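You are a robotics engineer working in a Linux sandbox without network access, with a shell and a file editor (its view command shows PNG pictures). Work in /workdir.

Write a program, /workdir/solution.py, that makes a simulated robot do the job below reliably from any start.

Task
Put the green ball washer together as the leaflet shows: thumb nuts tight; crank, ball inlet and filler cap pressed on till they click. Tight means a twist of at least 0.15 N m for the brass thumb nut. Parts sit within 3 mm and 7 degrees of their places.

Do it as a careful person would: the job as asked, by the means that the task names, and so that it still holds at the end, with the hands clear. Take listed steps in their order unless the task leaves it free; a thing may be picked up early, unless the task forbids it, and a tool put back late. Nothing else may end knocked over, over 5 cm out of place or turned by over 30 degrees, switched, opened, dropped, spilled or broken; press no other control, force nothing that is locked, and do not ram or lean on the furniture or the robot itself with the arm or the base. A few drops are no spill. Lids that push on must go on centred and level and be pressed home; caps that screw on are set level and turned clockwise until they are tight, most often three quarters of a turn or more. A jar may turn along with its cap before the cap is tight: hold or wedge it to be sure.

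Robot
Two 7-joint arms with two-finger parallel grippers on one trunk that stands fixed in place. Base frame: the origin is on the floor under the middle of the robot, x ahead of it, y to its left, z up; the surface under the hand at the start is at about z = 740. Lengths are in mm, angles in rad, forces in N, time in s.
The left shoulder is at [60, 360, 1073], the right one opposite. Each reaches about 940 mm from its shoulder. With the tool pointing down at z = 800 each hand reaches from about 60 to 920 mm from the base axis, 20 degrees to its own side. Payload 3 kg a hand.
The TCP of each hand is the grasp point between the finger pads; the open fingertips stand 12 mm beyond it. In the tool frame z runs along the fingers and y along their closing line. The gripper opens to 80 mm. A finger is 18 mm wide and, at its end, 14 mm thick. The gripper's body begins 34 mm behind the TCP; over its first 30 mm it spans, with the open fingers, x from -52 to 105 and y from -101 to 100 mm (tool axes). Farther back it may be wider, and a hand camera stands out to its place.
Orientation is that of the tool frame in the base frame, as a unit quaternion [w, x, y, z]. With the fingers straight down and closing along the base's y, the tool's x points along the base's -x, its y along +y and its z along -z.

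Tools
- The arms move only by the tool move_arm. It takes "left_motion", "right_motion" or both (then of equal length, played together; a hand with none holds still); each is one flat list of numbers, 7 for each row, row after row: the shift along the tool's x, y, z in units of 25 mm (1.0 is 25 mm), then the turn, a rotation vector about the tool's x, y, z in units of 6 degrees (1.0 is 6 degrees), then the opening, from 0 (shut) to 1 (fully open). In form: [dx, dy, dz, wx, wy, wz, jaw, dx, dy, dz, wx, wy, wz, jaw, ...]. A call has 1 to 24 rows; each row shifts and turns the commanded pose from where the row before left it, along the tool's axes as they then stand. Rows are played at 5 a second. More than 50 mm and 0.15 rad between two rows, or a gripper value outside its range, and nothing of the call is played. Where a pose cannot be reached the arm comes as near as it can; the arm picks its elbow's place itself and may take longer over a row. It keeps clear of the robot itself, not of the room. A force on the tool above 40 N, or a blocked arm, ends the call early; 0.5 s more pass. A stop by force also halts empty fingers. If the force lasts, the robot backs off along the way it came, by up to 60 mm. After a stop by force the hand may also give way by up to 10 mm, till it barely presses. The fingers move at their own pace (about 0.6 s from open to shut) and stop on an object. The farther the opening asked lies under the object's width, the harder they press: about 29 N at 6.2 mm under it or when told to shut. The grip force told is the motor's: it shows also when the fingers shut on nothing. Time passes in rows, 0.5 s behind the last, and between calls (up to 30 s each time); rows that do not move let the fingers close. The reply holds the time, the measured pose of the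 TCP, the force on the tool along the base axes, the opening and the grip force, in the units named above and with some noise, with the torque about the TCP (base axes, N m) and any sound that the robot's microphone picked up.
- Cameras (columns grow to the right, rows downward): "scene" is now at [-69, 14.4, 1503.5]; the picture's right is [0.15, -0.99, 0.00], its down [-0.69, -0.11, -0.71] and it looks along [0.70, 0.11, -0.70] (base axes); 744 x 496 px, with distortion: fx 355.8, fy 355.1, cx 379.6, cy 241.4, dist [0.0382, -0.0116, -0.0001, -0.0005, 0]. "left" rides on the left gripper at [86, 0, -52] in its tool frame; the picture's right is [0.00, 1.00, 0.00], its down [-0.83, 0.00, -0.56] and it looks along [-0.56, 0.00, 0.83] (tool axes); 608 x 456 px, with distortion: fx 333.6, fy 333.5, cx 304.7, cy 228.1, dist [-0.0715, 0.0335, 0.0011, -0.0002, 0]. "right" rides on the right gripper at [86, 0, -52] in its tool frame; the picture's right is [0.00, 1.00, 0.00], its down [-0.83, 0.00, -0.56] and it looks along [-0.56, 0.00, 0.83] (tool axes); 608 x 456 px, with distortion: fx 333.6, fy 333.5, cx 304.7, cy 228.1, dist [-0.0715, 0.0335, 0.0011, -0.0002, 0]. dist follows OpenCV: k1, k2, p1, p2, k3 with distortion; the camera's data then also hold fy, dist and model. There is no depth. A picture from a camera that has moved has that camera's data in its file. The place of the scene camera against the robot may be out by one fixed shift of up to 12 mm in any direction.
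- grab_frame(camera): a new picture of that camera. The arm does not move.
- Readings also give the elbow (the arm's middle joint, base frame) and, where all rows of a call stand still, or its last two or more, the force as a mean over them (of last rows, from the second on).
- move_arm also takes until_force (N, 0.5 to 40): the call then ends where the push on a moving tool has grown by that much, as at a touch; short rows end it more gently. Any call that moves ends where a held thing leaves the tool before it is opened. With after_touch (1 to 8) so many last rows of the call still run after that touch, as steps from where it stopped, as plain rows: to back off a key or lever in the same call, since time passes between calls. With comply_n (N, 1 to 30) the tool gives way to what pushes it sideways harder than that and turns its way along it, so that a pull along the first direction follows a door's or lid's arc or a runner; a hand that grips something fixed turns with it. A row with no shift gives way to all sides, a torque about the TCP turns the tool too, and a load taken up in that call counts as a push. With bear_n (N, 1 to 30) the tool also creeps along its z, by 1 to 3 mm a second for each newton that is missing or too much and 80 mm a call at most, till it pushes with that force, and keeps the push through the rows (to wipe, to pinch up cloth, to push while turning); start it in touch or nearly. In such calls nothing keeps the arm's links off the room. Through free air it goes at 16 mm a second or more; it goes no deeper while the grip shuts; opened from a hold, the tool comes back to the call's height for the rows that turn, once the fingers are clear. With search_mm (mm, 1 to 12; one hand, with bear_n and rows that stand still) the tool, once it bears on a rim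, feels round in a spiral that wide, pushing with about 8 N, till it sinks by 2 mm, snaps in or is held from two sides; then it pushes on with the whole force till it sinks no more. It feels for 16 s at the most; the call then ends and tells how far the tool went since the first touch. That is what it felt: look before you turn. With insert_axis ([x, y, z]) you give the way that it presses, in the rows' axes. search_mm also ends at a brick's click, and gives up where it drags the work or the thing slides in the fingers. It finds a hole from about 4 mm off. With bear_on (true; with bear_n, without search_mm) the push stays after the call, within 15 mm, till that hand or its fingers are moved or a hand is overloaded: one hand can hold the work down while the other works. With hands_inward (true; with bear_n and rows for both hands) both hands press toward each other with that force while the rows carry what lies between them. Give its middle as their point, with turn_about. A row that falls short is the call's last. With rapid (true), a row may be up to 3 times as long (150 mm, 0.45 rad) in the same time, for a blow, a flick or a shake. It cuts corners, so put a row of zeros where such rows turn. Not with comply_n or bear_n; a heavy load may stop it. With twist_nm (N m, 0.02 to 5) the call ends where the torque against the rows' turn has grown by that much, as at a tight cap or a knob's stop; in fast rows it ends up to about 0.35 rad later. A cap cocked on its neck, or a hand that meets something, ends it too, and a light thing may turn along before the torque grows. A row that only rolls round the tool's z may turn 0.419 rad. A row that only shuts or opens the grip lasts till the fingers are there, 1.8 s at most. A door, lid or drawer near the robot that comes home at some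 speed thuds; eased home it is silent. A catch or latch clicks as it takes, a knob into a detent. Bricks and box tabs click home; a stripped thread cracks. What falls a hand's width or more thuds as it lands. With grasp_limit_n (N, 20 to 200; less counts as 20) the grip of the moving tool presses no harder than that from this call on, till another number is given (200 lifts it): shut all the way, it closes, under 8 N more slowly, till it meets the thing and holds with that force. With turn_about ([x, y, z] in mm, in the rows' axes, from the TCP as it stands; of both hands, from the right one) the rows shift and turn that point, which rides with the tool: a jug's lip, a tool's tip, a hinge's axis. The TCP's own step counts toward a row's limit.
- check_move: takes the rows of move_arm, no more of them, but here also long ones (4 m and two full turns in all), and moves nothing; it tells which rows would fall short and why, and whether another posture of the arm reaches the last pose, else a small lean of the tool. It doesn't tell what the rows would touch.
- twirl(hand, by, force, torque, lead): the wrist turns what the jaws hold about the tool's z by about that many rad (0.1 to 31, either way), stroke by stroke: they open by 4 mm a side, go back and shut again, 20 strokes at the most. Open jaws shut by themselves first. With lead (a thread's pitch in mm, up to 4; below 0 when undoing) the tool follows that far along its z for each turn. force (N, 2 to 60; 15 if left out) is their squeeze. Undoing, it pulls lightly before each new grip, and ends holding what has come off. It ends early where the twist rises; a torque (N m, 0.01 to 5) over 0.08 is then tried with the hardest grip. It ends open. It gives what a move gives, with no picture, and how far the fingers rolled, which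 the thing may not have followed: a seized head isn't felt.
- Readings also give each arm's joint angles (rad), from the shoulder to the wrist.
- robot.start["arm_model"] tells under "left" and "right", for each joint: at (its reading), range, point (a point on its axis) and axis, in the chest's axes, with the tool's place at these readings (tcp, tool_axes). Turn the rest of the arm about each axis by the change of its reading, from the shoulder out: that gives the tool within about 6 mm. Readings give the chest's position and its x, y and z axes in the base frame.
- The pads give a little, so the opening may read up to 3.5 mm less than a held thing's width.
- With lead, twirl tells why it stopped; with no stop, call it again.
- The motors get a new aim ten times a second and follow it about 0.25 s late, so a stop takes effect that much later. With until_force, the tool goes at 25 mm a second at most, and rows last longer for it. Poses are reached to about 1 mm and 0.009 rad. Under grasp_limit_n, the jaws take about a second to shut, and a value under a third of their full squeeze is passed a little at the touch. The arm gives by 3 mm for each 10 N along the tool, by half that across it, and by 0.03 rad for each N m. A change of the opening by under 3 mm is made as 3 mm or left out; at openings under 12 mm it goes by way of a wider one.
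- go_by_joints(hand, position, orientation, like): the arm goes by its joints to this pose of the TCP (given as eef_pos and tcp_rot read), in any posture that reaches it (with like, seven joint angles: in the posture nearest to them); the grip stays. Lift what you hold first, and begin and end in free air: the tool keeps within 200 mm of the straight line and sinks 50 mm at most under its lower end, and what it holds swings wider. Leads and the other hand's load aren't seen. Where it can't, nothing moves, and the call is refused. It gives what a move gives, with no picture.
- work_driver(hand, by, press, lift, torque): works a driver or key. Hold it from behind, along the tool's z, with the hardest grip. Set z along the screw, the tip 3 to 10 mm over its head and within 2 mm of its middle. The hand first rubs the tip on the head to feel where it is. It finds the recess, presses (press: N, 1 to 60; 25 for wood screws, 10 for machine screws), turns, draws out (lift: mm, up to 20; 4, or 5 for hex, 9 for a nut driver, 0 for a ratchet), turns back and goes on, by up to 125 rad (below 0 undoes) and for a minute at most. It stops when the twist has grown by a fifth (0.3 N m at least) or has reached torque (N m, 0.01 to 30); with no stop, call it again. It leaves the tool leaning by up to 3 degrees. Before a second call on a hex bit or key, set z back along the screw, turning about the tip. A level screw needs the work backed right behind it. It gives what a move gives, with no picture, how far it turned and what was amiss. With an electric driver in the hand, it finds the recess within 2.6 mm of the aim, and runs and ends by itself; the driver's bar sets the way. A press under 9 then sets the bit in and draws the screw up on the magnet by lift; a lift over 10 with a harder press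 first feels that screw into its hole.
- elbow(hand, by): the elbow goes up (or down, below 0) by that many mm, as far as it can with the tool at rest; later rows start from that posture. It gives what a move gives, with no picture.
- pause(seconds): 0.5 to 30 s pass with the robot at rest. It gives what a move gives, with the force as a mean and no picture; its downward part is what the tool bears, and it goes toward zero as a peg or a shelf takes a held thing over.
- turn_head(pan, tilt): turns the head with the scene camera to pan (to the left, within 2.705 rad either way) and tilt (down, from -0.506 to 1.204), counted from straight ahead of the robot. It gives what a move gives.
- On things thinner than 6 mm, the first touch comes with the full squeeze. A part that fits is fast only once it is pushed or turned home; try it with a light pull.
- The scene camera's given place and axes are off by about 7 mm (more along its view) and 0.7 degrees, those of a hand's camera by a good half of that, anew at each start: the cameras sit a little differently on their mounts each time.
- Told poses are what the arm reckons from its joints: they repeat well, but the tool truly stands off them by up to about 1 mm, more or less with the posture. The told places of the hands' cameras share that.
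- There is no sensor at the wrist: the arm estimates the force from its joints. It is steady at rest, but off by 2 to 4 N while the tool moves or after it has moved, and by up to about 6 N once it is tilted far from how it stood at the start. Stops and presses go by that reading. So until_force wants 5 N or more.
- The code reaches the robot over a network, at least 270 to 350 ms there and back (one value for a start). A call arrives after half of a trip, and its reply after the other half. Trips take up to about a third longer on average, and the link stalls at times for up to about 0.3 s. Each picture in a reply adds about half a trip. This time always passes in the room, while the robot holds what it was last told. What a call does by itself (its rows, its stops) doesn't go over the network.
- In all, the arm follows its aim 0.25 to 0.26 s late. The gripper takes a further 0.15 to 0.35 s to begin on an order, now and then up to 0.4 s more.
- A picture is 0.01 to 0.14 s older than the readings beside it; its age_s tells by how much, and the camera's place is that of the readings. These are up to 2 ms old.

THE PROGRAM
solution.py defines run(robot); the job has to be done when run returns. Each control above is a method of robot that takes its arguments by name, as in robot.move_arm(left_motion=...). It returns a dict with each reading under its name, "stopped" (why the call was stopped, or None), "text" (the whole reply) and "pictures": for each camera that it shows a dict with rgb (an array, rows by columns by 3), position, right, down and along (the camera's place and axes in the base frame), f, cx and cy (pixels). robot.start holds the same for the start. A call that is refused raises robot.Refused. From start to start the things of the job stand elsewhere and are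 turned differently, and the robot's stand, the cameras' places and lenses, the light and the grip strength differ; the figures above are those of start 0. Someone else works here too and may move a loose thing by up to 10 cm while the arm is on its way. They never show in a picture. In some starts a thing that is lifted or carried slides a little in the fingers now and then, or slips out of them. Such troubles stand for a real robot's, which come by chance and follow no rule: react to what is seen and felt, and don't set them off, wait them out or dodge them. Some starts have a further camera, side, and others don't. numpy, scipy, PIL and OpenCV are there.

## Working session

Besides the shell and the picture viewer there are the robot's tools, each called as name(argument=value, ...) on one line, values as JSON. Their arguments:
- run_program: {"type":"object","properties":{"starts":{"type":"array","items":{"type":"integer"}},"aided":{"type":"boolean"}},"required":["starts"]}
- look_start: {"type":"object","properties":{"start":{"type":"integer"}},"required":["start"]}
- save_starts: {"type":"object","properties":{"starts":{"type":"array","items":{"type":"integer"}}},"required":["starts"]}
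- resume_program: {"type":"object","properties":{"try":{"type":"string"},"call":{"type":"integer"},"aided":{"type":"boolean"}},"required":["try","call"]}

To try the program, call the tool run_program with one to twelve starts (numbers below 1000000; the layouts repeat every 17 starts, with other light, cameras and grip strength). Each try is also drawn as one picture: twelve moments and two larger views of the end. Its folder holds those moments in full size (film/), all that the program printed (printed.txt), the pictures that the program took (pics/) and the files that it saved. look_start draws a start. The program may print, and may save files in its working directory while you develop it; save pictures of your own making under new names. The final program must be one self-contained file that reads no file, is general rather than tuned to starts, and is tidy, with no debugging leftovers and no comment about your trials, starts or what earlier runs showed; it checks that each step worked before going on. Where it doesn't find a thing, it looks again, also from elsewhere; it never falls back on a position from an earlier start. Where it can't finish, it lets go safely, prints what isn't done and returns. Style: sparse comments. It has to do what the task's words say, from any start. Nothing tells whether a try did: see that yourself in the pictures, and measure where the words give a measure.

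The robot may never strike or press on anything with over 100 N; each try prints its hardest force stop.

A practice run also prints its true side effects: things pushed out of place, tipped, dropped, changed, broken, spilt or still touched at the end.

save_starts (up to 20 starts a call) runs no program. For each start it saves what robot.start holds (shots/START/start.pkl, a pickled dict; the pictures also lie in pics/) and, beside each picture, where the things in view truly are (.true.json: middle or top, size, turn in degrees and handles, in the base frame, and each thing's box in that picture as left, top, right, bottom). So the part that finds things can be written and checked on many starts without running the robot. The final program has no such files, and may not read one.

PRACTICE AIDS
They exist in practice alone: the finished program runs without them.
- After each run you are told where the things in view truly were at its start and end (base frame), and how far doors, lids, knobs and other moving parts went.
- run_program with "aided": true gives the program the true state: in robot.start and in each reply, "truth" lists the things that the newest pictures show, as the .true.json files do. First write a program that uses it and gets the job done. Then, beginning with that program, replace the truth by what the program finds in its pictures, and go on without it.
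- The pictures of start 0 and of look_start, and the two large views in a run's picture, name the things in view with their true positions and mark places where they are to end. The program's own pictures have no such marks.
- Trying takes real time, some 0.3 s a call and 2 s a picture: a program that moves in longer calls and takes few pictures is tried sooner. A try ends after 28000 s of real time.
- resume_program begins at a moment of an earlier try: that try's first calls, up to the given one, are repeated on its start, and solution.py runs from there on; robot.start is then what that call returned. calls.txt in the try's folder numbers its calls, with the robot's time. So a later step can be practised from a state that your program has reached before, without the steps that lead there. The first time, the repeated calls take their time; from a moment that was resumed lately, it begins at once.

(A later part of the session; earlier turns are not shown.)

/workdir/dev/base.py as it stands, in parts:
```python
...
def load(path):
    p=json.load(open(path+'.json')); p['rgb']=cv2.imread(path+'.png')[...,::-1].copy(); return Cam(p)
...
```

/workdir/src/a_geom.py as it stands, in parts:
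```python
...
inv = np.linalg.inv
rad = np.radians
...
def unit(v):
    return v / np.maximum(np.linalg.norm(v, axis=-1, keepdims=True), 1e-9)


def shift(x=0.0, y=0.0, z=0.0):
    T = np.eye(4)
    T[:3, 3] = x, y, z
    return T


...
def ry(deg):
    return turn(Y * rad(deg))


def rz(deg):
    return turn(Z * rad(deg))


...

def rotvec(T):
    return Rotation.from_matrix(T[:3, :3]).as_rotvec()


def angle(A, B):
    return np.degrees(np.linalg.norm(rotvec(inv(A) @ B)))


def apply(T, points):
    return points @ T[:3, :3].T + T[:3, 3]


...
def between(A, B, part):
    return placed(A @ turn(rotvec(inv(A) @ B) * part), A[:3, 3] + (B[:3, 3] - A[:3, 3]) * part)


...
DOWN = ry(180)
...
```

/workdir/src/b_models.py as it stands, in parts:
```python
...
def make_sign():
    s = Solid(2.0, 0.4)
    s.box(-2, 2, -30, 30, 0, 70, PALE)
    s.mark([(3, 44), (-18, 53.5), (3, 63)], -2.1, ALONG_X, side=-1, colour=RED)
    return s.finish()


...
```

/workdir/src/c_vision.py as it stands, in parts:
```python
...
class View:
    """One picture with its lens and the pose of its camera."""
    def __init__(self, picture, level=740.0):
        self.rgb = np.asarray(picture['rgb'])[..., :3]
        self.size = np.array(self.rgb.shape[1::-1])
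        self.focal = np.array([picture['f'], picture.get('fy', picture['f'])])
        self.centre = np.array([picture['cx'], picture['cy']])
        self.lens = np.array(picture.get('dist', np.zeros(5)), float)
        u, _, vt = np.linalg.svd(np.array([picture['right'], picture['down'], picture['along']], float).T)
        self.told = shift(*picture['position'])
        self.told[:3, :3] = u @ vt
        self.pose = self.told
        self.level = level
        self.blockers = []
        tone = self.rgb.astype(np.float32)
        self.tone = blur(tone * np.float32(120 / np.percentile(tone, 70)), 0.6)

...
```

View /workdir/v/a.png

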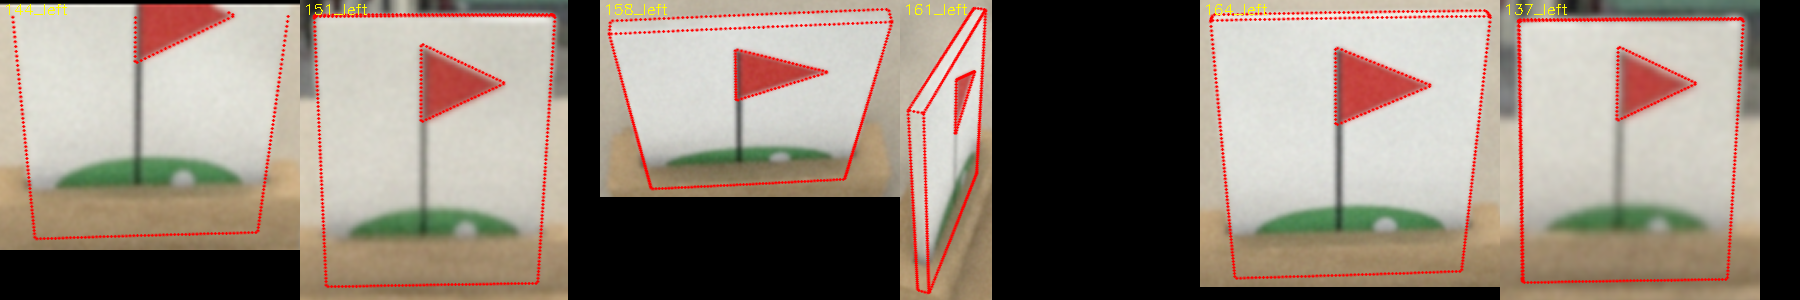

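```bash
cd /workdir; export OMP_NUM_THREADS=1 OPENBLAS_NUM_THREADS=1; sed -i 's/s.mark(\[(3, 44), (-18, 53.5), (3, 63)\]/s.mark([(3.5, 44.4), (-18.1, 54), (3.5, 63.4)]/' src/b_models.py; cat runs/007_start0/pics/005_right.json; echo; cat > src/f_arm.py <<'E'
# ---------------------------------------------------------------- arms

class Trouble(Exception):
    """A step did not work out."""


class Chain:
    """The joints of one arm."""

    def __init__(self, model, chest):
        self.rest, self.limits = np.array(model['at']), np.array(model['range'])
        self.limits[3, 0] = 0.6
        self.points = apply(chest, np.array(model['point']))
        self.axes = unit(np.array(model['axis']) @ chest[:3, :3].T)
        self.tool = chest @ pose_of(model['tcp'], np.transpose(model['tool_axes']))

    def frames(self, q):
        turns = Rotation.from_rotvec(((q - self.rest)[..., None] * self.axes).reshape(-1, 3)).as_matrix().reshape(-1, 7, 3, 3)
        R, t, points, axes = np.tile(np.eye(3), (len(q), 1, 1)), np.zeros((len(q), 3)), [], []
        for i in range(7):
            points.append(R @ self.points[i] + t)
            axes.append(R @ self.axes[i])
            R = R @ turns[:, i]
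            t = points[-1] - R @ self.points[i]
        return R @ self.tool[:3, :3], R @ self.tool[:3, 3] + t, np.stack(points, 1), np.stack(axes, 1)

    def solve(self, goals):
        """Joint angles, elbow up, for each tool pose, and a cost that is infinite where it is out of reach."""
        goals = np.reshape(goals, (-1, 4, 4))
        q = np.tile([0, 0.4, 0, 1.5, 0, 1.2, 0.0], (len(goals), 1))
        away = goals[:, :3, 3] - self.points[0]
        q[:, 0] = np.arctan2(away[:, 1], away[:, 0]) * self.axes[0, 2]
        R, _, _, axes = self.frames(q)
        q[:, 6] = np.arctan2((np.cross(R[..., 0], goals[:, :3, 0]) * axes[:, 6]).sum(1), (R[..., 0] * goals[:, :3, 0]).sum(1))
        free = [0, 1, 3, 4, 5, 6]
        for _ in range(22):
            R, p, points, axes = self.frames(q)
            miss = np.c_[(goals[:, :3, 3] - p) / 300, Rotation.from_matrix(goals[:, :3, :3] @ R.transpose(0, 2, 1)).as_rotvec()]
            J = np.concatenate([np.cross(axes, p[:, None] - points) / 300, axes], 2)[:, free]
            step = np.linalg.solve(J @ J.transpose(0, 2, 1) + 1e-3 * np.eye(6), J @ miss[..., None])[..., 0]
            q[:, free] += step / np.maximum(1, np.abs(step).max(1, keepdims=True) / 0.4)
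            q[:, :6] = np.clip(q[:, :6], *self.limits[:6].T)
        q[:, 6] = (q[:, 6] - self.limits[6].mean() + np.pi) % (2 * np.pi) + self.limits[6].mean() - np.pi
        room = np.minimum(q - self.limits[:, 0], self.limits[:, 1] - q).min(1)
        cost = 40 * np.maximum(0, 0.5 - room) + 2 * np.abs(q[:, 4]) + 0.8 * np.abs(q[:, 6])
        return q, np.where((np.linalg.norm(miss, axis=1) < 0.003) & (room > 0.12), cost, np.inf)


class Hand:
    """The room that a gripper with its camera, and what it holds, takes up."""

    def __init__(self, opening, load=None):
        plain, half = np.eye(4), opening / 2
        boxes = [(plain, (-23, -102, -48), (23, 102, -34)), (plain, (-32, -102, -104), (32, 102, -48)),
                 (plain, (-53, -16, -82), (-20, 16, -41)), (plain, (28, -13, -106), (95, 13, -70)),
                 (shift(86, 0, -52) @ ry(-34), (-14, -15, -27), (14, 15, 1)),
                 (plain, (-60, -60, -116), (60, 60, -104)), (plain, (-90, -90, -290), (90, 90, -116))]
        for side in (plain, rz(180)):
            boxes += [(side, (-9.5, half, -6), (9.5, half + 14, 12)), (side, (-10.5, half, -16), (10.5, half + 21, -6)),
                      (side, (-10.5, half, -34), (10.5, half + 27, -16))]
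        if load:
            boxes.append((load[1], load[0].corners.min(0), load[0].corners.max(0)))
        frames = [T @ shift(*np.add(low, high) / 2) for T, low, high in boxes]
        self.halves = np.float32([np.subtract(high, low) / 2 for _, low, high in boxes])
        self.axes = np.concatenate([T[:3, :3] for T in frames], 1).astype(np.float32)
        self.offsets = np.concatenate([T[:3, 3] @ T[:3, :3] for T in frames]).astype(np.float32)
        signs = np.array(list(np.ndindex(2, 2, 2))) * 2 - 1
        self.corners = np.concatenate([apply(T, signs * h) for T, h in zip(frames, self.halves)])

    def clearance(self, T, cloud, level, most=25.0):
        """The gap between the hand at T and the points of a cloud or the table."""
        points = apply(inv(T).astype(np.float32), cloud)
        points = points[((points > self.corners.min(0) - most) & (points < self.corners.max(0) + most)).all(1)]
        beyond = np.abs(points @ self.axes - self.offsets).reshape(len(points), len(self.halves), 3) - self.halves
        gap = np.sqrt(np.square(np.maximum(beyond, 0)).sum(2).min(initial=most ** 2))
        return min(gap, 2 * (apply(T, self.corners)[:, 2].min() - level))


class Arm:
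    """One arm: what it was last told, what it reads and what it holds."""

    def __init__(self, robot, name):
        self.robot, self.name = robot, name
        start = robot.start
        self.side = 1 if name == 'left' else -1
        self.chain = Chain(start['arm_model'][name], pose_of(start['chest position'], np.transpose(start['chest axes'])))
        self.read(start)
        self.aim, self.jaw = self.pose, 80.0
        self.mount = np.eye(4)
        self.held = self.grip = None

    def read(self, reply):
        w, *xyz = reply[self.name + '_tcp_rot']
        self.pose = pose_of(reply[self.name + '_eef_pos'], Rotation.from_quat([*xyz, w]).as_matrix())
        self.force = np.array(reply[self.name + '_wrist_force'])
        self.moment = np.array(reply[self.name + '_moment'])
        self.opening = reply[self.name + '_opening']
        self.joints = np.array(reply[self.name + '_joint angles'])
        self.text = reply['text']
        return reply

    def play(self, poses, **how):
        """Runs through commanded poses, one a row. Returns why it stopped early, or None."""
        for first in range(0, len(poses), 24):
            rows = []
            for pose in poses[first:first + 24]:
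                step = inv(self.aim) @ pose
                rows += [*step[:3, 3] / 25, *rotvec(step) / rad(6), self.jaw / 80]
                self.aim = pose
            reply = self.read(self.robot.move_arm(**{self.name + '_motion': [float(v) for v in rows]}, **how))
            astray = distance(self.aim, self.pose) > 2.5 or angle(self.aim, self.pose) > 1.5
            if reply['stopped'] or astray:
                self.aim = self.pose
                return reply['stopped'] or 'fell short'
        return None

    def move(self, goal, speed=120.0, **how):
        return self.play(line(self.aim, goal, speed, eased=speed > 40), **how)

    def set_jaw(self, opening, rows=1, **how):
        self.jaw = float(np.clip(opening, 0, 80))
        return self.play([self.aim] * rows, **how)

    def nudge(self, goal):
        """Brings the measured pose to a goal close by, making up for the arm's lag."""
        for _ in range(3):
            if distance(self.pose, goal) < 0.2 and angle(self.pose, goal) < 0.2:
                break
            if self.move(goal @ inv(self.pose) @ self.aim, 40):
                break


def line(start, goal, speed, eased=True, turn_rate=38.0):
    """Poses along a straight move, one for each fifth of a second."""
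    seconds = max(distance(start, goal) / speed, angle(start, goal) / turn_rate)
    count = max(1, int(np.ceil(5 * seconds)))
    steps = np.r_[0.35, 0.7, np.ones(max(0, count - 2)), 0.7, 0.35] if eased and count > 1 else np.ones(count)
    return [between(start, goal, part) for part in np.cumsum(steps) / steps.sum()]


E
python3 - <<'E'
s=open('src/a_geom.py').read()
s=s.replace('''def rotvec(T):''','''def pose_of(position, axes):
    u, _, vt = np.linalg.svd(np.asarray(axes, float))
    T = shift(*position)
    T[:3, :3] = u @ vt
    return T


def distance(A, B):
    return np.linalg.norm(A[:3, 3] - B[:3, 3])


def rotvec(T):''')
open('src/a_geom.py','w').write(s)
s=open('src/c_vision.py').read()
s=s.replace('''        u, _, vt = np.linalg.svd(np.array([picture['right'], picture['down'], picture['along']], float).T)
        self.told = shift(*picture['position'])
        self.told[:3, :3] = u @ vt
        self.pose = self.told
''','''        self.pose = self.told = pose_of(picture['position'], np.transpose([picture[k] for k in ('right', 'down', 'along')]))
''')
open('src/c_vision.py','w').write(s)
E
cat > dev/t2.py <<'E'
exec(open('/workdir/dev/lib.py').read())
class R: pass
for st in range(0,17,2):
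    r=R(); r.start=pickle.load(open(f'/workdir/shots/{st}/start.pkl','rb'))
    out=[]
    for n in ('left','right'):
        a=Arm(r,n); M=inv(a.pose)@View(r.start['pictures'][n]).told; M2=inv(a.chain.tool)@View(r.start['pictures'][n]).told; out+=[M[:3,3],M2[:3,3],np.degrees(rotvec(inv(ry(-34.2)@rz(90))@M))]
    print(*out)
t0=time.time()
for n in ('left','right'):
    a=Arm(r,n); s=a.side
    G=[shift(x,s*360,760)@ry(-t)@DOWN for t in (0,10,20,30) for x in range(780,960,10)]
    q,c=a.chain.solve(G); print(c.reshape(4,-1).round(0))
    G=[shift(650,s*200,760)@rz(y)@DOWN for y in range(-180,180,20)]
    q,c=a.chain.solve(G); print(c.round(0),q[:,6])
print(time.time()-t0)
E
python3 dev/t2.py
```

```text
{"position": [568.9, 53.9, 1024.4], "right": [-0.0001, 1.0, -0.0002], "down": [0.8278, 0.0002, 0.5611], "along": [0.5611, -0.0001, -0.8278], "f": 333.6, "cx": 304.7, "cy": 228.1, "fy": 333.5, "dist": [-0.0715, 0.0335, 0.0011, -0.0002, 0], "model": "radial", "age_s": 0.018}
[ 87.3  -0.6 -51.6] [ 87.53  -0.54 -51.76] [0.04 0.02 0.04] [ 86.2  -0.1 -51.7] [ 86.44  -0.01 -51.63] [ 0.06  0.   -0.  ]
[ 85.4   0.1 -51.5] [ 85.49   0.1  -51.72] [-0.03  0.11  0.03] [ 86.3   0.3 -51.4] [ 86.43   0.28 -51.35] [0.03 0.1  0.05]
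[ 87.4   0.  -51.9] [ 87.27  -0.01 -51.87] [-0.06  0.07  0.08] [ 86.5  -0.3 -51.2] [ 86.46  -0.23 -51.31] [-0.09  0.04  0.13]
[ 85.7   -0.1  -51.87] [ 85.59  -0.37 -51.78] [-0.06  0.03  0.06] [ 86.2   0.1 -51.4] [ 86.34  -0.01 -51.33] [-0.01  0.06  0.05]
[ 85.4  -0.4 -51.9] [ 85.25  -0.17 -51.89] [ 0.04 -0.05 -0.05] [ 86.4    0.2  -51.43] [ 86.44   0.4  -51.49] [-0.02 -0.1  -0.07]
[ 85.8  -0.8 -51.7] [ 86.07  -0.89 -51.89] [ 0.02  0.04 -0.02] [ 86.    0.3 -51.4] [ 86.23   0.24 -51.45] [-0.03  0.01  0.02]
[ 85.6   1.  -51.7] [ 85.54   0.44 -51.93] [-0.04  0.06  0.01] [ 86.8  -0.  -51.2] [ 86.61   0.   -51.33] [0.05 0.1  0.03]
[ 85.9   -1.   -51.83] [ 85.9   -0.87 -51.94] [-0.05  0.06  0.02] [ 86.2   0.2 -51.6] [ 86.28   0.28 -51.43] [-0.08  0.02  0.02]
[ 85.5   0.4 -52. ] [ 85.49   0.41 -51.97] [ 0.04  0.02 -0.02] [ 86.2   0.  -51.6] [ 86.57   0.22 -51.59] [ 0.04  0.03 -0.06]
[[ 0.  0.  0.  0.  0.  2.  7. 12. inf inf inf inf inf inf inf inf inf inf]
 [ 0.  0.  0.  0.  0.  0.  0.  0.  2.  6. 11. inf inf inf inf inf inf inf]
 [ 0.  0.  0.  0.  0.  0.  0.  0.  0.  0.  0.  3.  8. 14. inf inf inf inf]
 [ 0.  0.  0.  0.  0.  0.  0.  0.  0.  0.  0.  0.  0.  4.  8. 14. inf inf]]
[ 2.  2.  2.  1.  1.  1.  1.  0.  0.  0.  0.  1.  1.  5. inf inf inf  6.] [-2.88 -2.53 -2.18 -1.83 -1.48 -1.13 -0.78 -0.43 -0.08  0.26  0.61  0.96  1.31  1.66  2.01 -3.92 -3.57 -3.23]
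[[ 0.  0.  0.  0.  0.  2.  7. 12. inf inf inf inf inf inf inf inf inf inf]
 [ 0.  0.  0.  0.  0.  0.  0.  0.  2.  6. 11. inf inf inf inf inf inf inf]
 [ 0.  0.  0.  0.  0.  0.  0.  0.  0.  0.  0.  3.  8. 14. inf inf inf inf]
 [ 0.  0.  0.  0.  0.  0.  0.  0.  0.  0.  0.  0.  0.  4.  8. 14. inf inf]]
[ 2.  6. inf inf inf  5.  1.  1.  0.  0.  0.  0.  1.  1.  1.  1.  2.  2.] [-2.88 -3.23 -3.58 -3.92  2.01  1.66  1.31  0.96  0.61  0.26 -0.08 -0.43 -0.78 -1.13 -1.48 -1.83 -2.18 -2.53]
0.03072977066040039
```

```bash
cd /workdir; ls -la . src dev runs; wc -l src/*.py
```

```text
.:
total 44
drwxr-xr-x  9 agent agent 4096 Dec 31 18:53 .
drwxr-xr-x 22 root  root  4096 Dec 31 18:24 ..
drwxr-xr-x  3 agent agent 4096 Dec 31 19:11 dev
drwxr-xr-x  2 agent agent 4096 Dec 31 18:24 pics
drwxr-xr-x  9 agent agent 4096 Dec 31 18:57 runs
drwxr-xr-x 19 agent agent 4096 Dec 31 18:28 shots
-rw-r--r--  1 agent agent 6529 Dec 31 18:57 solution.py
drwxr-xr-x  2 agent agent 4096 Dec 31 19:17 src
drwxr-xr-x  3 agent agent 4096 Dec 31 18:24 start0
drwxr-xr-x  2 agent agent 4096 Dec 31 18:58 v

dev:
total 64
drwxr-xr-x 3 agent agent 4096 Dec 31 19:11 .
drwxr-xr-x 9 agent agent 4096 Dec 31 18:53 ..
-rw-r--r-- 1 agent agent 1967 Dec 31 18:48 ba.py
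-rw-r--r-- 1 agent agent 1776 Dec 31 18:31 base.py
-rw-r--r-- 1 agent agent 4028 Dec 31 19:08 dims.py
-rw-r--r-- 1 agent agent  894 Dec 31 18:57 ex1.py
-rw-r--r-- 1 agent agent 1185 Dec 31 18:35 kin.py
-rw-r--r-- 1 agent agent 2876 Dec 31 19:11 leaflets.pkl
-rw-r--r-- 1 agent agent 1870 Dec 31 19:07 lib.py
-rw-r--r-- 1 agent agent  333 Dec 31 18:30 mont.py
-rw-r--r-- 1 agent agent 2674 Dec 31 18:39 motion.py
drwxr-xr-x 2 agent agent 4096 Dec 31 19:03 src_old
-rw-r--r-- 1 agent agent 1897 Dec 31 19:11 t.py
-rw-r--r-- 1 agent agent  761 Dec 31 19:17 t2.py
-rw-r--r-- 1 agent agent 1634 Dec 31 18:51 tools.py
-rw-r--r-- 1 agent agent  816 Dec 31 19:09 truth.py

runs:
total 36
drwxr-xr-x 9 agent agent 4096 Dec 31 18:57 .
drwxr-xr-x 9 agent agent 4096 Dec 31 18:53 ..
drwxr-xr-x 3 agent agent 4096 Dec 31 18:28 002_start1
drwxr-xr-x 4 agent agent 4096 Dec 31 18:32 003_start0
drwxr-xr-x 4 agent agent 4096 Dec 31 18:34 004_start0
drwxr-xr-x 4 agent agent 4096 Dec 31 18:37 005_start0
drwxr-xr-x 4 agent agent 4096 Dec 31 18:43 006_start7
drwxr-xr-x 4 agent agent 4096 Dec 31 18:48 007_start0
drwxr-xr-x 4 agent agent 4096 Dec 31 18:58 008_start0

src:
total 60
drwxr-xr-x 2 agent agent  4096 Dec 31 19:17 .
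drwxr-xr-x 9 agent agent  4096 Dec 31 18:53 ..
-rw-r--r-- 1 agent agent  9585 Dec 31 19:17 a_geom.py
-rw-r--r-- 1 agent agent  4798 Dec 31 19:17 b_models.py
-rw-r--r-- 1 agent agent 11243 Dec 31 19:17 c_vision.py
-rw-r--r-- 1 agent agent  2028 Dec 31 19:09 d_kit.py
-rw-r--r-- 1 agent agent  8168 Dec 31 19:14 e_find.py
-rw-r--r-- 1 agent agent  7409 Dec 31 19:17 f_arm.py
  233 src/a_geom.py
  137 src/b_models.py
  207 src/c_vision.py
   43 src/d_kit.py
  160 src/e_find.py
  140 src/f_arm.py
  920 total
```

```bash
cd /workdir; cat src/a_geom.py src/b_models.py
```

```text
"""Assembles the green ball washer with two arms and their hand cameras."""
from functools import cached_property

import cv2
import numpy as np
from scipy.spatial import cKDTree
from scipy.spatial.transform import Rotation

X, Y, Z = np.eye(3)
inv = np.linalg.inv
rad = np.radians


# ---------------------------------------------------------------- poses

def unit(v):
    return v / np.maximum(np.linalg.norm(v, axis=-1, keepdims=True), 1e-9)


def shift(x=0.0, y=0.0, z=0.0):
    T = np.eye(4)
    T[:3, 3] = x, y, z
    return T


def turn(vector):
    T = np.eye(4)
    T[:3, :3] = cv2.Rodrigues(np.asarray(vector, float))[0]
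    return T


def rx(deg):
    return turn(X * rad(deg))


def ry(deg):
    return turn(Y * rad(deg))


def rz(deg):
    return turn(Z * rad(deg))


def twist(v):
    """A small motion: three shifts in mm, then a rotation vector in degrees."""
    return shift(*v[:3]) @ turn(rad(v[3:6]))


def twists(*axes):
    """All small motions made of the values given for each of the six numbers, and their matrices."""
    v = np.stack(np.meshgrid(*axes, indexing='ij'), -1).reshape(-1, 6).astype(float)
    T = np.tile(np.eye(4), (len(v), 1, 1))
    T[:, :3, :3], T[:, :3, 3] = Rotation.from_rotvec(rad(v[:, 3:])).as_matrix(), v[:, :3]
    return v, T


def spread(most, step):
    return np.arange(-round(most / step), round(most / step) + 1) * step


def pose_of(position, axes):
    u, _, vt = np.linalg.svd(np.asarray(axes, float))
    T = shift(*position)
    T[:3, :3] = u @ vt
    return T


def distance(A, B):
    return np.linalg.norm(A[:3, 3] - B[:3, 3])


def rotvec(T):
    return Rotation.from_matrix(T[:3, :3]).as_rotvec()


def angle(A, B):
    return np.degrees(np.linalg.norm(rotvec(inv(A) @ B)))


def apply(T, points):
    return points @ T[:3, :3].T + T[:3, 3]


def placed(T, position):
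    T = T.copy()
    T[:3, 3] = position
    return T


def between(A, B, part):
    return placed(A @ turn(rotvec(inv(A) @ B) * part), A[:3, 3] + (B[:3, 3] - A[:3, 3]) * part)


def heading(T):
    return np.degrees(np.arctan2(T[1, 0] - T[0, 1], T[0, 0] + T[1, 1]))


DOWN = ry(180)
ALONG_X = np.array([[0, 0, 1, 0], [1, 0, 0, 0], [0, 1, 0, 0], [0, 0, 0, 1.0]])
ALONG_Y = np.array([[1, 0, 0, 0], [0, 0, 1, 0], [0, 1, 0, 0], [0, 0, 0, 1.0]])


# ---------------------------------------------------------------- solids

def arc(x, y, radius, start=0.0, stop=360.0, count=24, closed=False):
    a = rad(np.linspace(start, stop, count, endpoint=closed))
    return np.c_[x + radius * np.cos(a), y + radius * np.sin(a)]


class Solid:
    """A union of convex prisms, with points sampled on its edges and its skin."""

    def __init__(self, step=2.0, bevel=0.3):
        self.step, self.bevel = step, bevel
        self.hulls, self.bounds, self.colours, self.prints, self.lines, self.patches = ([] for _ in range(6))

    def add_edge(self, T, a, b, n1, n2, radius, kind=0):
        count = max(1, round(np.linalg.norm(b - a) / self.step))
        points = apply(T, a + np.outer((np.arange(count) + 0.5) / count, b - a))
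        rest = np.r_[(np.array([unit(b - a), n1, n2]) @ T[:3, :3].T).ravel(), radius, kind]
        self.lines.append(np.c_[points, np.tile(rest, (count, 1))])

    def prism(self, outline, low, high, colour, T=np.eye(4), bevel=None, edges=True):
        bevel = self.bevel if bevel is None else bevel
        a = np.c_[np.array(outline, float), np.zeros(len(outline))]
        if np.cross(a, np.roll(a, -1, 0))[:, 2].sum() < 0:
            a = a[::-1]
        b = np.roll(a, -1, 0)
        out = unit(np.cross(b - a, Z))
        normals = np.r_[out, [Z, -Z]] @ T[:3, :3].T
        offsets = np.r_[(out * a).sum(1), high, -low] + normals @ T[:3, 3]
        self.hulls.append((normals, offsets))
        self.bounds.append(apply(T, np.r_[a + low * Z, a + high * Z]))
        self.colours.append(colour)
        levels = np.linspace(low, high, max(2, round((high - low) / self.step)) * 2 + 1)[1::2]
        for i in range(len(a)):
            count = max(1, round(np.linalg.norm(b[i] - a[i]) / self.step))
            row = a[i] + np.outer((np.arange(count) + 0.5) / count, b[i] - a[i])
            self.add_skin(T, (row[:, None] + levels[:, None] * Z).reshape(-1, 3), out[i], colour)
            if edges:
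                self.add_edge(T, a[i] + high * Z, b[i] + high * Z, out[i], Z, bevel)
                self.add_edge(T, a[i] + low * Z, b[i] + low * Z, out[i], -Z, bevel)
                smooth = out[i] @ out[i - 1] > 0.9
                self.add_edge(T, a[i] + low * Z, a[i] + high * Z, out[i - 1], out[i], bevel, kind=smooth)
        axes = [np.linspace(p, q, max(1, round((q - p) / self.step)) * 2 + 1)[1::2]
                for p, q in zip(a.min(0), a.max(0))]
        grid = np.stack(np.meshgrid(*axes), -1).reshape(-1, 3)
        grid = grid[(grid @ out.T < (out * a).sum(1)).all(1)]
        self.add_skin(T, grid + high * Z, Z, colour)
        self.add_skin(T, grid + low * Z, -Z, colour)

    def add_skin(self, T, points, normal, colour):
        self.patches.append(np.c_[apply(T, points), np.tile(np.r_[T[:3, :3] @ normal, colour], (len(points), 1))])

    def box(self, x0, x1, y0, y1, z0, z1, colour, **how):
        self.prism([(x0, y0), (x1, y0), (x1, y1), (x0, y1)], z0, z1, colour, **how)

    def rod(self, x, y, radius, low, high, colour, **how):
        self.prism(arc(x, y, radius * 1.003, count=28), low, high, colour, **how)

    def tube(self, inner, outer, low, high, colour):
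        a, b = arc(0, 0, inner * 1.002, count=32), arc(0, 0, outer * 1.002, count=32)
        for i in range(32):
            self.prism([a[i], b[i], b[i - 1], a[i - 1]], low, high, colour, edges=False)
            for ring, sign in ((a, -1), (b, 1)):
                p, q, r = np.c_[ring[[i - 2, i - 1, i]], np.zeros(3)]
                before, out = sign * unit(p + q), sign * unit(q + r)
                self.add_edge(np.eye(4), q + high * Z, r + high * Z, out, Z, self.bevel)
                self.add_edge(np.eye(4), q + low * Z, r + low * Z, out, -Z, self.bevel)
                if sign > 0:
                    self.add_edge(np.eye(4), q + low * Z, q + high * Z, before, out, self.bevel, kind=1)

    def mark(self, outline, level, T=np.eye(4), side=1, colour=None):
        """An outline on a flat face: the rim of a hole or the border of a print."""
        a = np.c_[np.array(outline, float), np.full(len(outline), level)]
        for p, q in zip(a, np.roll(a, -1, 0)):
            self.add_edge(T, p, q, side * Z, side * Z, 0.0, kind=2)
        if colour:
            self.prints.append((apply(T, a), side * T[:3, 2], colour))

    def depth(self, points):
        """About how far points lie outside the solid; negative inside."""
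        return np.maximum.reduceat(points @ self.normals.T - self.offsets, self.first, axis=1).min(1)

    def finish(self):
        self.normals = np.concatenate([h[0] for h in self.hulls]).astype(np.float32)
        self.offsets = np.concatenate([h[1] for h in self.hulls]).astype(np.float32)
        self.first = np.cumsum([0] + [len(h[1]) for h in self.hulls[:-1]])
        self.corners = np.concatenate(self.bounds)
        self.cuts = np.cumsum([len(b) for b in self.bounds])[:-1]
        self.middle = (self.corners.min(0) + self.corners.max(0)) / 2
        self.radius = np.linalg.norm(self.corners - self.middle, axis=1).max()
        e = np.concatenate(self.lines or [np.zeros((0, 14))])
        p, n1, n2 = e[:, :3], e[:, 6:9], e[:, 9:12]
        free = self.depth(p + 0.02 * (n1 + n2)) > 0
        for a, b in ((n1, n2), (n2, n1)):
            free &= self.depth(p + 0.02 * a - 0.1 * unit(b - a * (a * b).sum(1, keepdims=True))) > 0
        self.edges = e[free | (e[:, 13] == 2)]
        skin = np.concatenate(self.patches)
        self.skin = skin[self.depth(skin[:, :3] + 0.1 * skin[:, 3:6]) > 0]
        cloud = np.r_[self.edges[:, :3], self.skin[:, :3]]
        self.cloud = cloud[np.unique(np.floor(cloud / 3.5), axis=0, return_index=True)[1]].astype(np.float32)
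        return self

    def hides(self, eye, points):
        """Which points the solid covers as seen from the eye."""
        near = (self.normals @ eye - self.offsets).astype(np.float32)
        rate = (points - eye).astype(np.float32) @ self.normals.T
        rate[np.abs(rate) < 1e-6] = 1e-6
        at = -near / rate
        enter = np.maximum.reduceat(np.where(rate < 0, at, 0), self.first, axis=1)
        leave = np.minimum.reduceat(np.where(rate > 0, at, 1), self.first, axis=1)
        return (enter < leave).any(1)

    def seen_edges(self, eye):
        """Visible edge points, their directions, and which of them are outlines rather than creases."""
        e = self.edges
        f1, f2 = (((eye - e[:, :3]) * e[:, k:k + 3]).sum(1) > 0 for k in (6, 9))
        rim = f1 != f2
        keep = rim | (f1 & (e[:, 13] != 1))
        e, rim = e[keep], rim[keep]
        p, along, n1, n2, radius = e[:, :3], e[:, 3:6], e[:, 6:9], e[:, 9:12], e[:, 12:13]
        side = unit(np.cross(along, eye - p))
        out = np.where(rim[:, None], side * np.sign((side * (n1 + n2)).sum(1, keepdims=True)), unit(n1 + n2))
        free = ~self.hides(eye, p + 0.1 * out + 0.3 * unit(eye - p))
        p = p + radius * (out - (n1 + n2) / (1 + (n1 * n2).sum(1, keepdims=True)))
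        return p[free], along[free], (rim | (e[:, 13] == 2))[free]

    def seen_skin(self, eye, most=400):
        s = self.skin[(unit(eye - self.skin[:, :3]) * self.skin[:, 3:6]).sum(1) > 0.15]
        s = s[np.linspace(0, len(s) - 1, min(most, len(s))).astype(int)]
        return s[~self.hides(eye, s[:, :3] + 0.2 * s[:, 3:6])]

# ---------------------------------------------------------------- shapes, in mm: x away from the robot, y left, z up

TABLE, GREEN, BLUE, YELLOW, RED, BLACK, PALE, WOOD = range(8)


def make_tub():
    s = Solid(4.0, 0.2)
    s.box(-97.8, 97.8, -71.5, 71.5, 0, 8.5, GREEN, bevel=2)
    for a in (1, -1):
        s.box(a * 85, a * 90, -55, 55, 8.5, 99, GREEN, bevel=1)
        s.box(a * 70, a * 85, -30, 30, 8.5, 37.2, GREEN, bevel=1.5)
        wall = sorted((a * 50, a * 55))
        s.box(-12.2, 12.2, *wall, 8.5, 51, GREEN)
        for b in (1, -1):
            s.prism([(b * 12.2, 8.5), (b * 85, 8.5), (b * 85, 99), (b * 14.2, 99), (b * 12.2, 97)], *wall, GREEN, ALONG_Y)
            s.box(b * 66, b * 84, a * 55, a * 72, 83, 97.5, GREEN, bevel=1.5)
            s.rod(b * 75, a * 63, 3, 97.5, 116, PALE, bevel=1)
            s.box(a * 76.6, a * 85, b * 25.7, b * 30, 37.2, 75, GREEN)
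            s.box(a * 76.6, a * 78.6, b * 20.7, b * 25.7, 37.2, 75, GREEN)
    s.mark([(-30.3, 35), (30.3, 35), (30.3, 86), (-30.3, 86)], -90.2, ALONG_X, side=-1, colour=YELLOW)
    return s.finish()


def make_bearing(height, colour, level):
    s = Solid(1.5, 0.3)
    groove = arc(0, 0, 5.6, 0, 180, 7, closed=True)
    for (x0, z0), (x1, z1) in zip(groove, groove[1:]):
        s.prism([(x0, level(z0)), (x1, level(z1)), (x1, level(height)), (x0, level(height))], -6.9, 6.9, colour, ALONG_Y)
    for a in (1, -1):
        s.box(a * 5.6, a * 11.5, -6.9, 6.9, 0, height, colour)
        for b in (1, -1):
            s.box(a * 11.5, a * 16.8, b * 3.1, b * 6.9, 0, height, colour)
    return s.finish()


def make_pad():
    s = Solid(2.0, 0.4)
    s.box(-2, 2, -25, 25, 0, 60, BLUE)
    s.box(-16, -2, -18.3, 18.3, 1.2, 45.4, BLUE, bevel=1)
    return s.finish()


def make_roller():
    s = Solid(2.0, 0.3)
    for low, high in ((-81.5, -22), (22, 61)):
        s.rod(0, 0, 5, low, high, PALE, T=ALONG_Y)
    for y in (42.3, -42.3, -66.3):
        s.rod(0, 0, 8, y - 2.1, y + 2.1, PALE, T=ALONG_Y)
    s.rod(0, 0, 26, -22, 22, PALE, T=ALONG_Y, bevel=1.5)
    return s.finish()


def make_crank():
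    s = Solid(1.5, 0.5)
    s.rod(0, 0, 10, -16, 0, PALE, T=ALONG_Y)
    plate = np.r_[arc(6, 5.6, 4, 0, 90, 5, True), arc(-6, 5.6, 4, 90, 180, 5, True), arc(0, -42, 10, 180, 360, 13, True)]
    s.prism(plate, -20.4, -16, PALE, ALONG_Y)
    s.rod(0, -42, 8.3, -24.4, -20.4, RED, T=ALONG_Y, edges=False)
    s.rod(0, -42, 9.7, -54.3, -24.4, RED, T=ALONG_Y, bevel=1.6)
    s.mark(arc(0, 0, 5.25), 0, ALONG_Y)
    return s.finish()


def make_lid():
    s = Solid(3.0, 0.5)
    corners = ((1, 1, 0), (-1, 1, 90), (-1, -1, 180), (1, -1, 270))
    s.prism(np.concatenate([arc(a * 83, b * 66, 8, t, t + 90, 5, True) for a, b, t in corners]), 0, 5, GREEN)
    s.box(-1, 13, -35.3, 35.3, 5, 25, GREEN)
    s.mark([(3.6, -30.5), (8.3, -30.5), (8.3, 30.5), (3.6, 30.5)], 25)
    s.mark(arc(-47, 0, 25.3, count=48), 5)
    s.mark(arc(55, 0, 10.7), 5)
    for a, b, _ in corners:
        s.mark(arc(a * 75, b * 63, 3.6, count=12), 5)
    return s.finish()


def make_nut():
    s = Solid(1.5, 0.6)
    s.rod(0, 0, 11, 0, 12, YELLOW)
    s.mark(arc(0, 0, 3.5, count=14), 12)
    s.mark(arc(0, 0, 3.5, count=14), 0, side=-1)
    return s.finish()


def make_inlet():
    s = Solid(3.0, 0.5)
    s.tube(26.3, 29, 7, 31, YELLOW)
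    s.tube(22, 24.8, 0, 7, YELLOW)
    return s.finish()


def make_cap():
    s = Solid(1.5, 0.8)
    s.rod(0, 0, 15, 7, 20, BLUE)
    s.rod(0, 0, 10, 0, 7, BLUE)
    return s.finish()


def make_sign():
    s = Solid(2.0, 0.4)
    s.box(-2, 2, -30, 30, 0, 70, PALE)
    s.mark([(3.5, 44.4), (-18.1, 54), (3.5, 63.4)], -2.1, ALONG_X, side=-1, colour=RED)
    return s.finish()


def make_rest(colour, *boxes):
    s = Solid(4.0)
    for box in boxes:
        s.box(*box, colour, edges=False)
    return s.finish()


def make_leaflet(height):
    s = Solid(12.0)
    s.box(0, 4, -218, 218, 0, height, PALE, T=ry(28), edges=False)
    return s.finish()


def make_finger():
    """What a finger may hide, with y counted from its pad's face."""
    s = Solid(8.0)
    s.box(-10.8, 10.8, -0.5, 15, -6.3, 10.3, BLACK, edges=False)
    s.prism([(7, -5), (16, -5), (30, -22), (30, -36), (8, -36)], -11.5, 11.5, BLACK, ALONG_X, edges=False)
    return s.finish()


def make_finger_marks():
    """The sharp edges of the open fingers' dark pads, as the hand's camera sees them."""
    s = Solid(0.7)
    s.box(-1, 1, -1, 1, 200, 201, BLACK, edges=False)
    for side in (1, -1):
        for a, b in (((-9.6, 43, -5), (-9.6, 47.5, -5)), ((9.6, 42.5, 9), (9.6, 47.5, 9)),
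                     ((9.6, 48.85, -3), (9.6, 48.85, 7)), ((-7.6, 48.85, -5), (7.6, 48.85, -5))):
            s.add_edge(np.eye(4), np.multiply(a, (1, side, 1)), np.multiply(b, (1, side, 1)), X, X, 0.0, kind=2)
    return s.finish()
```

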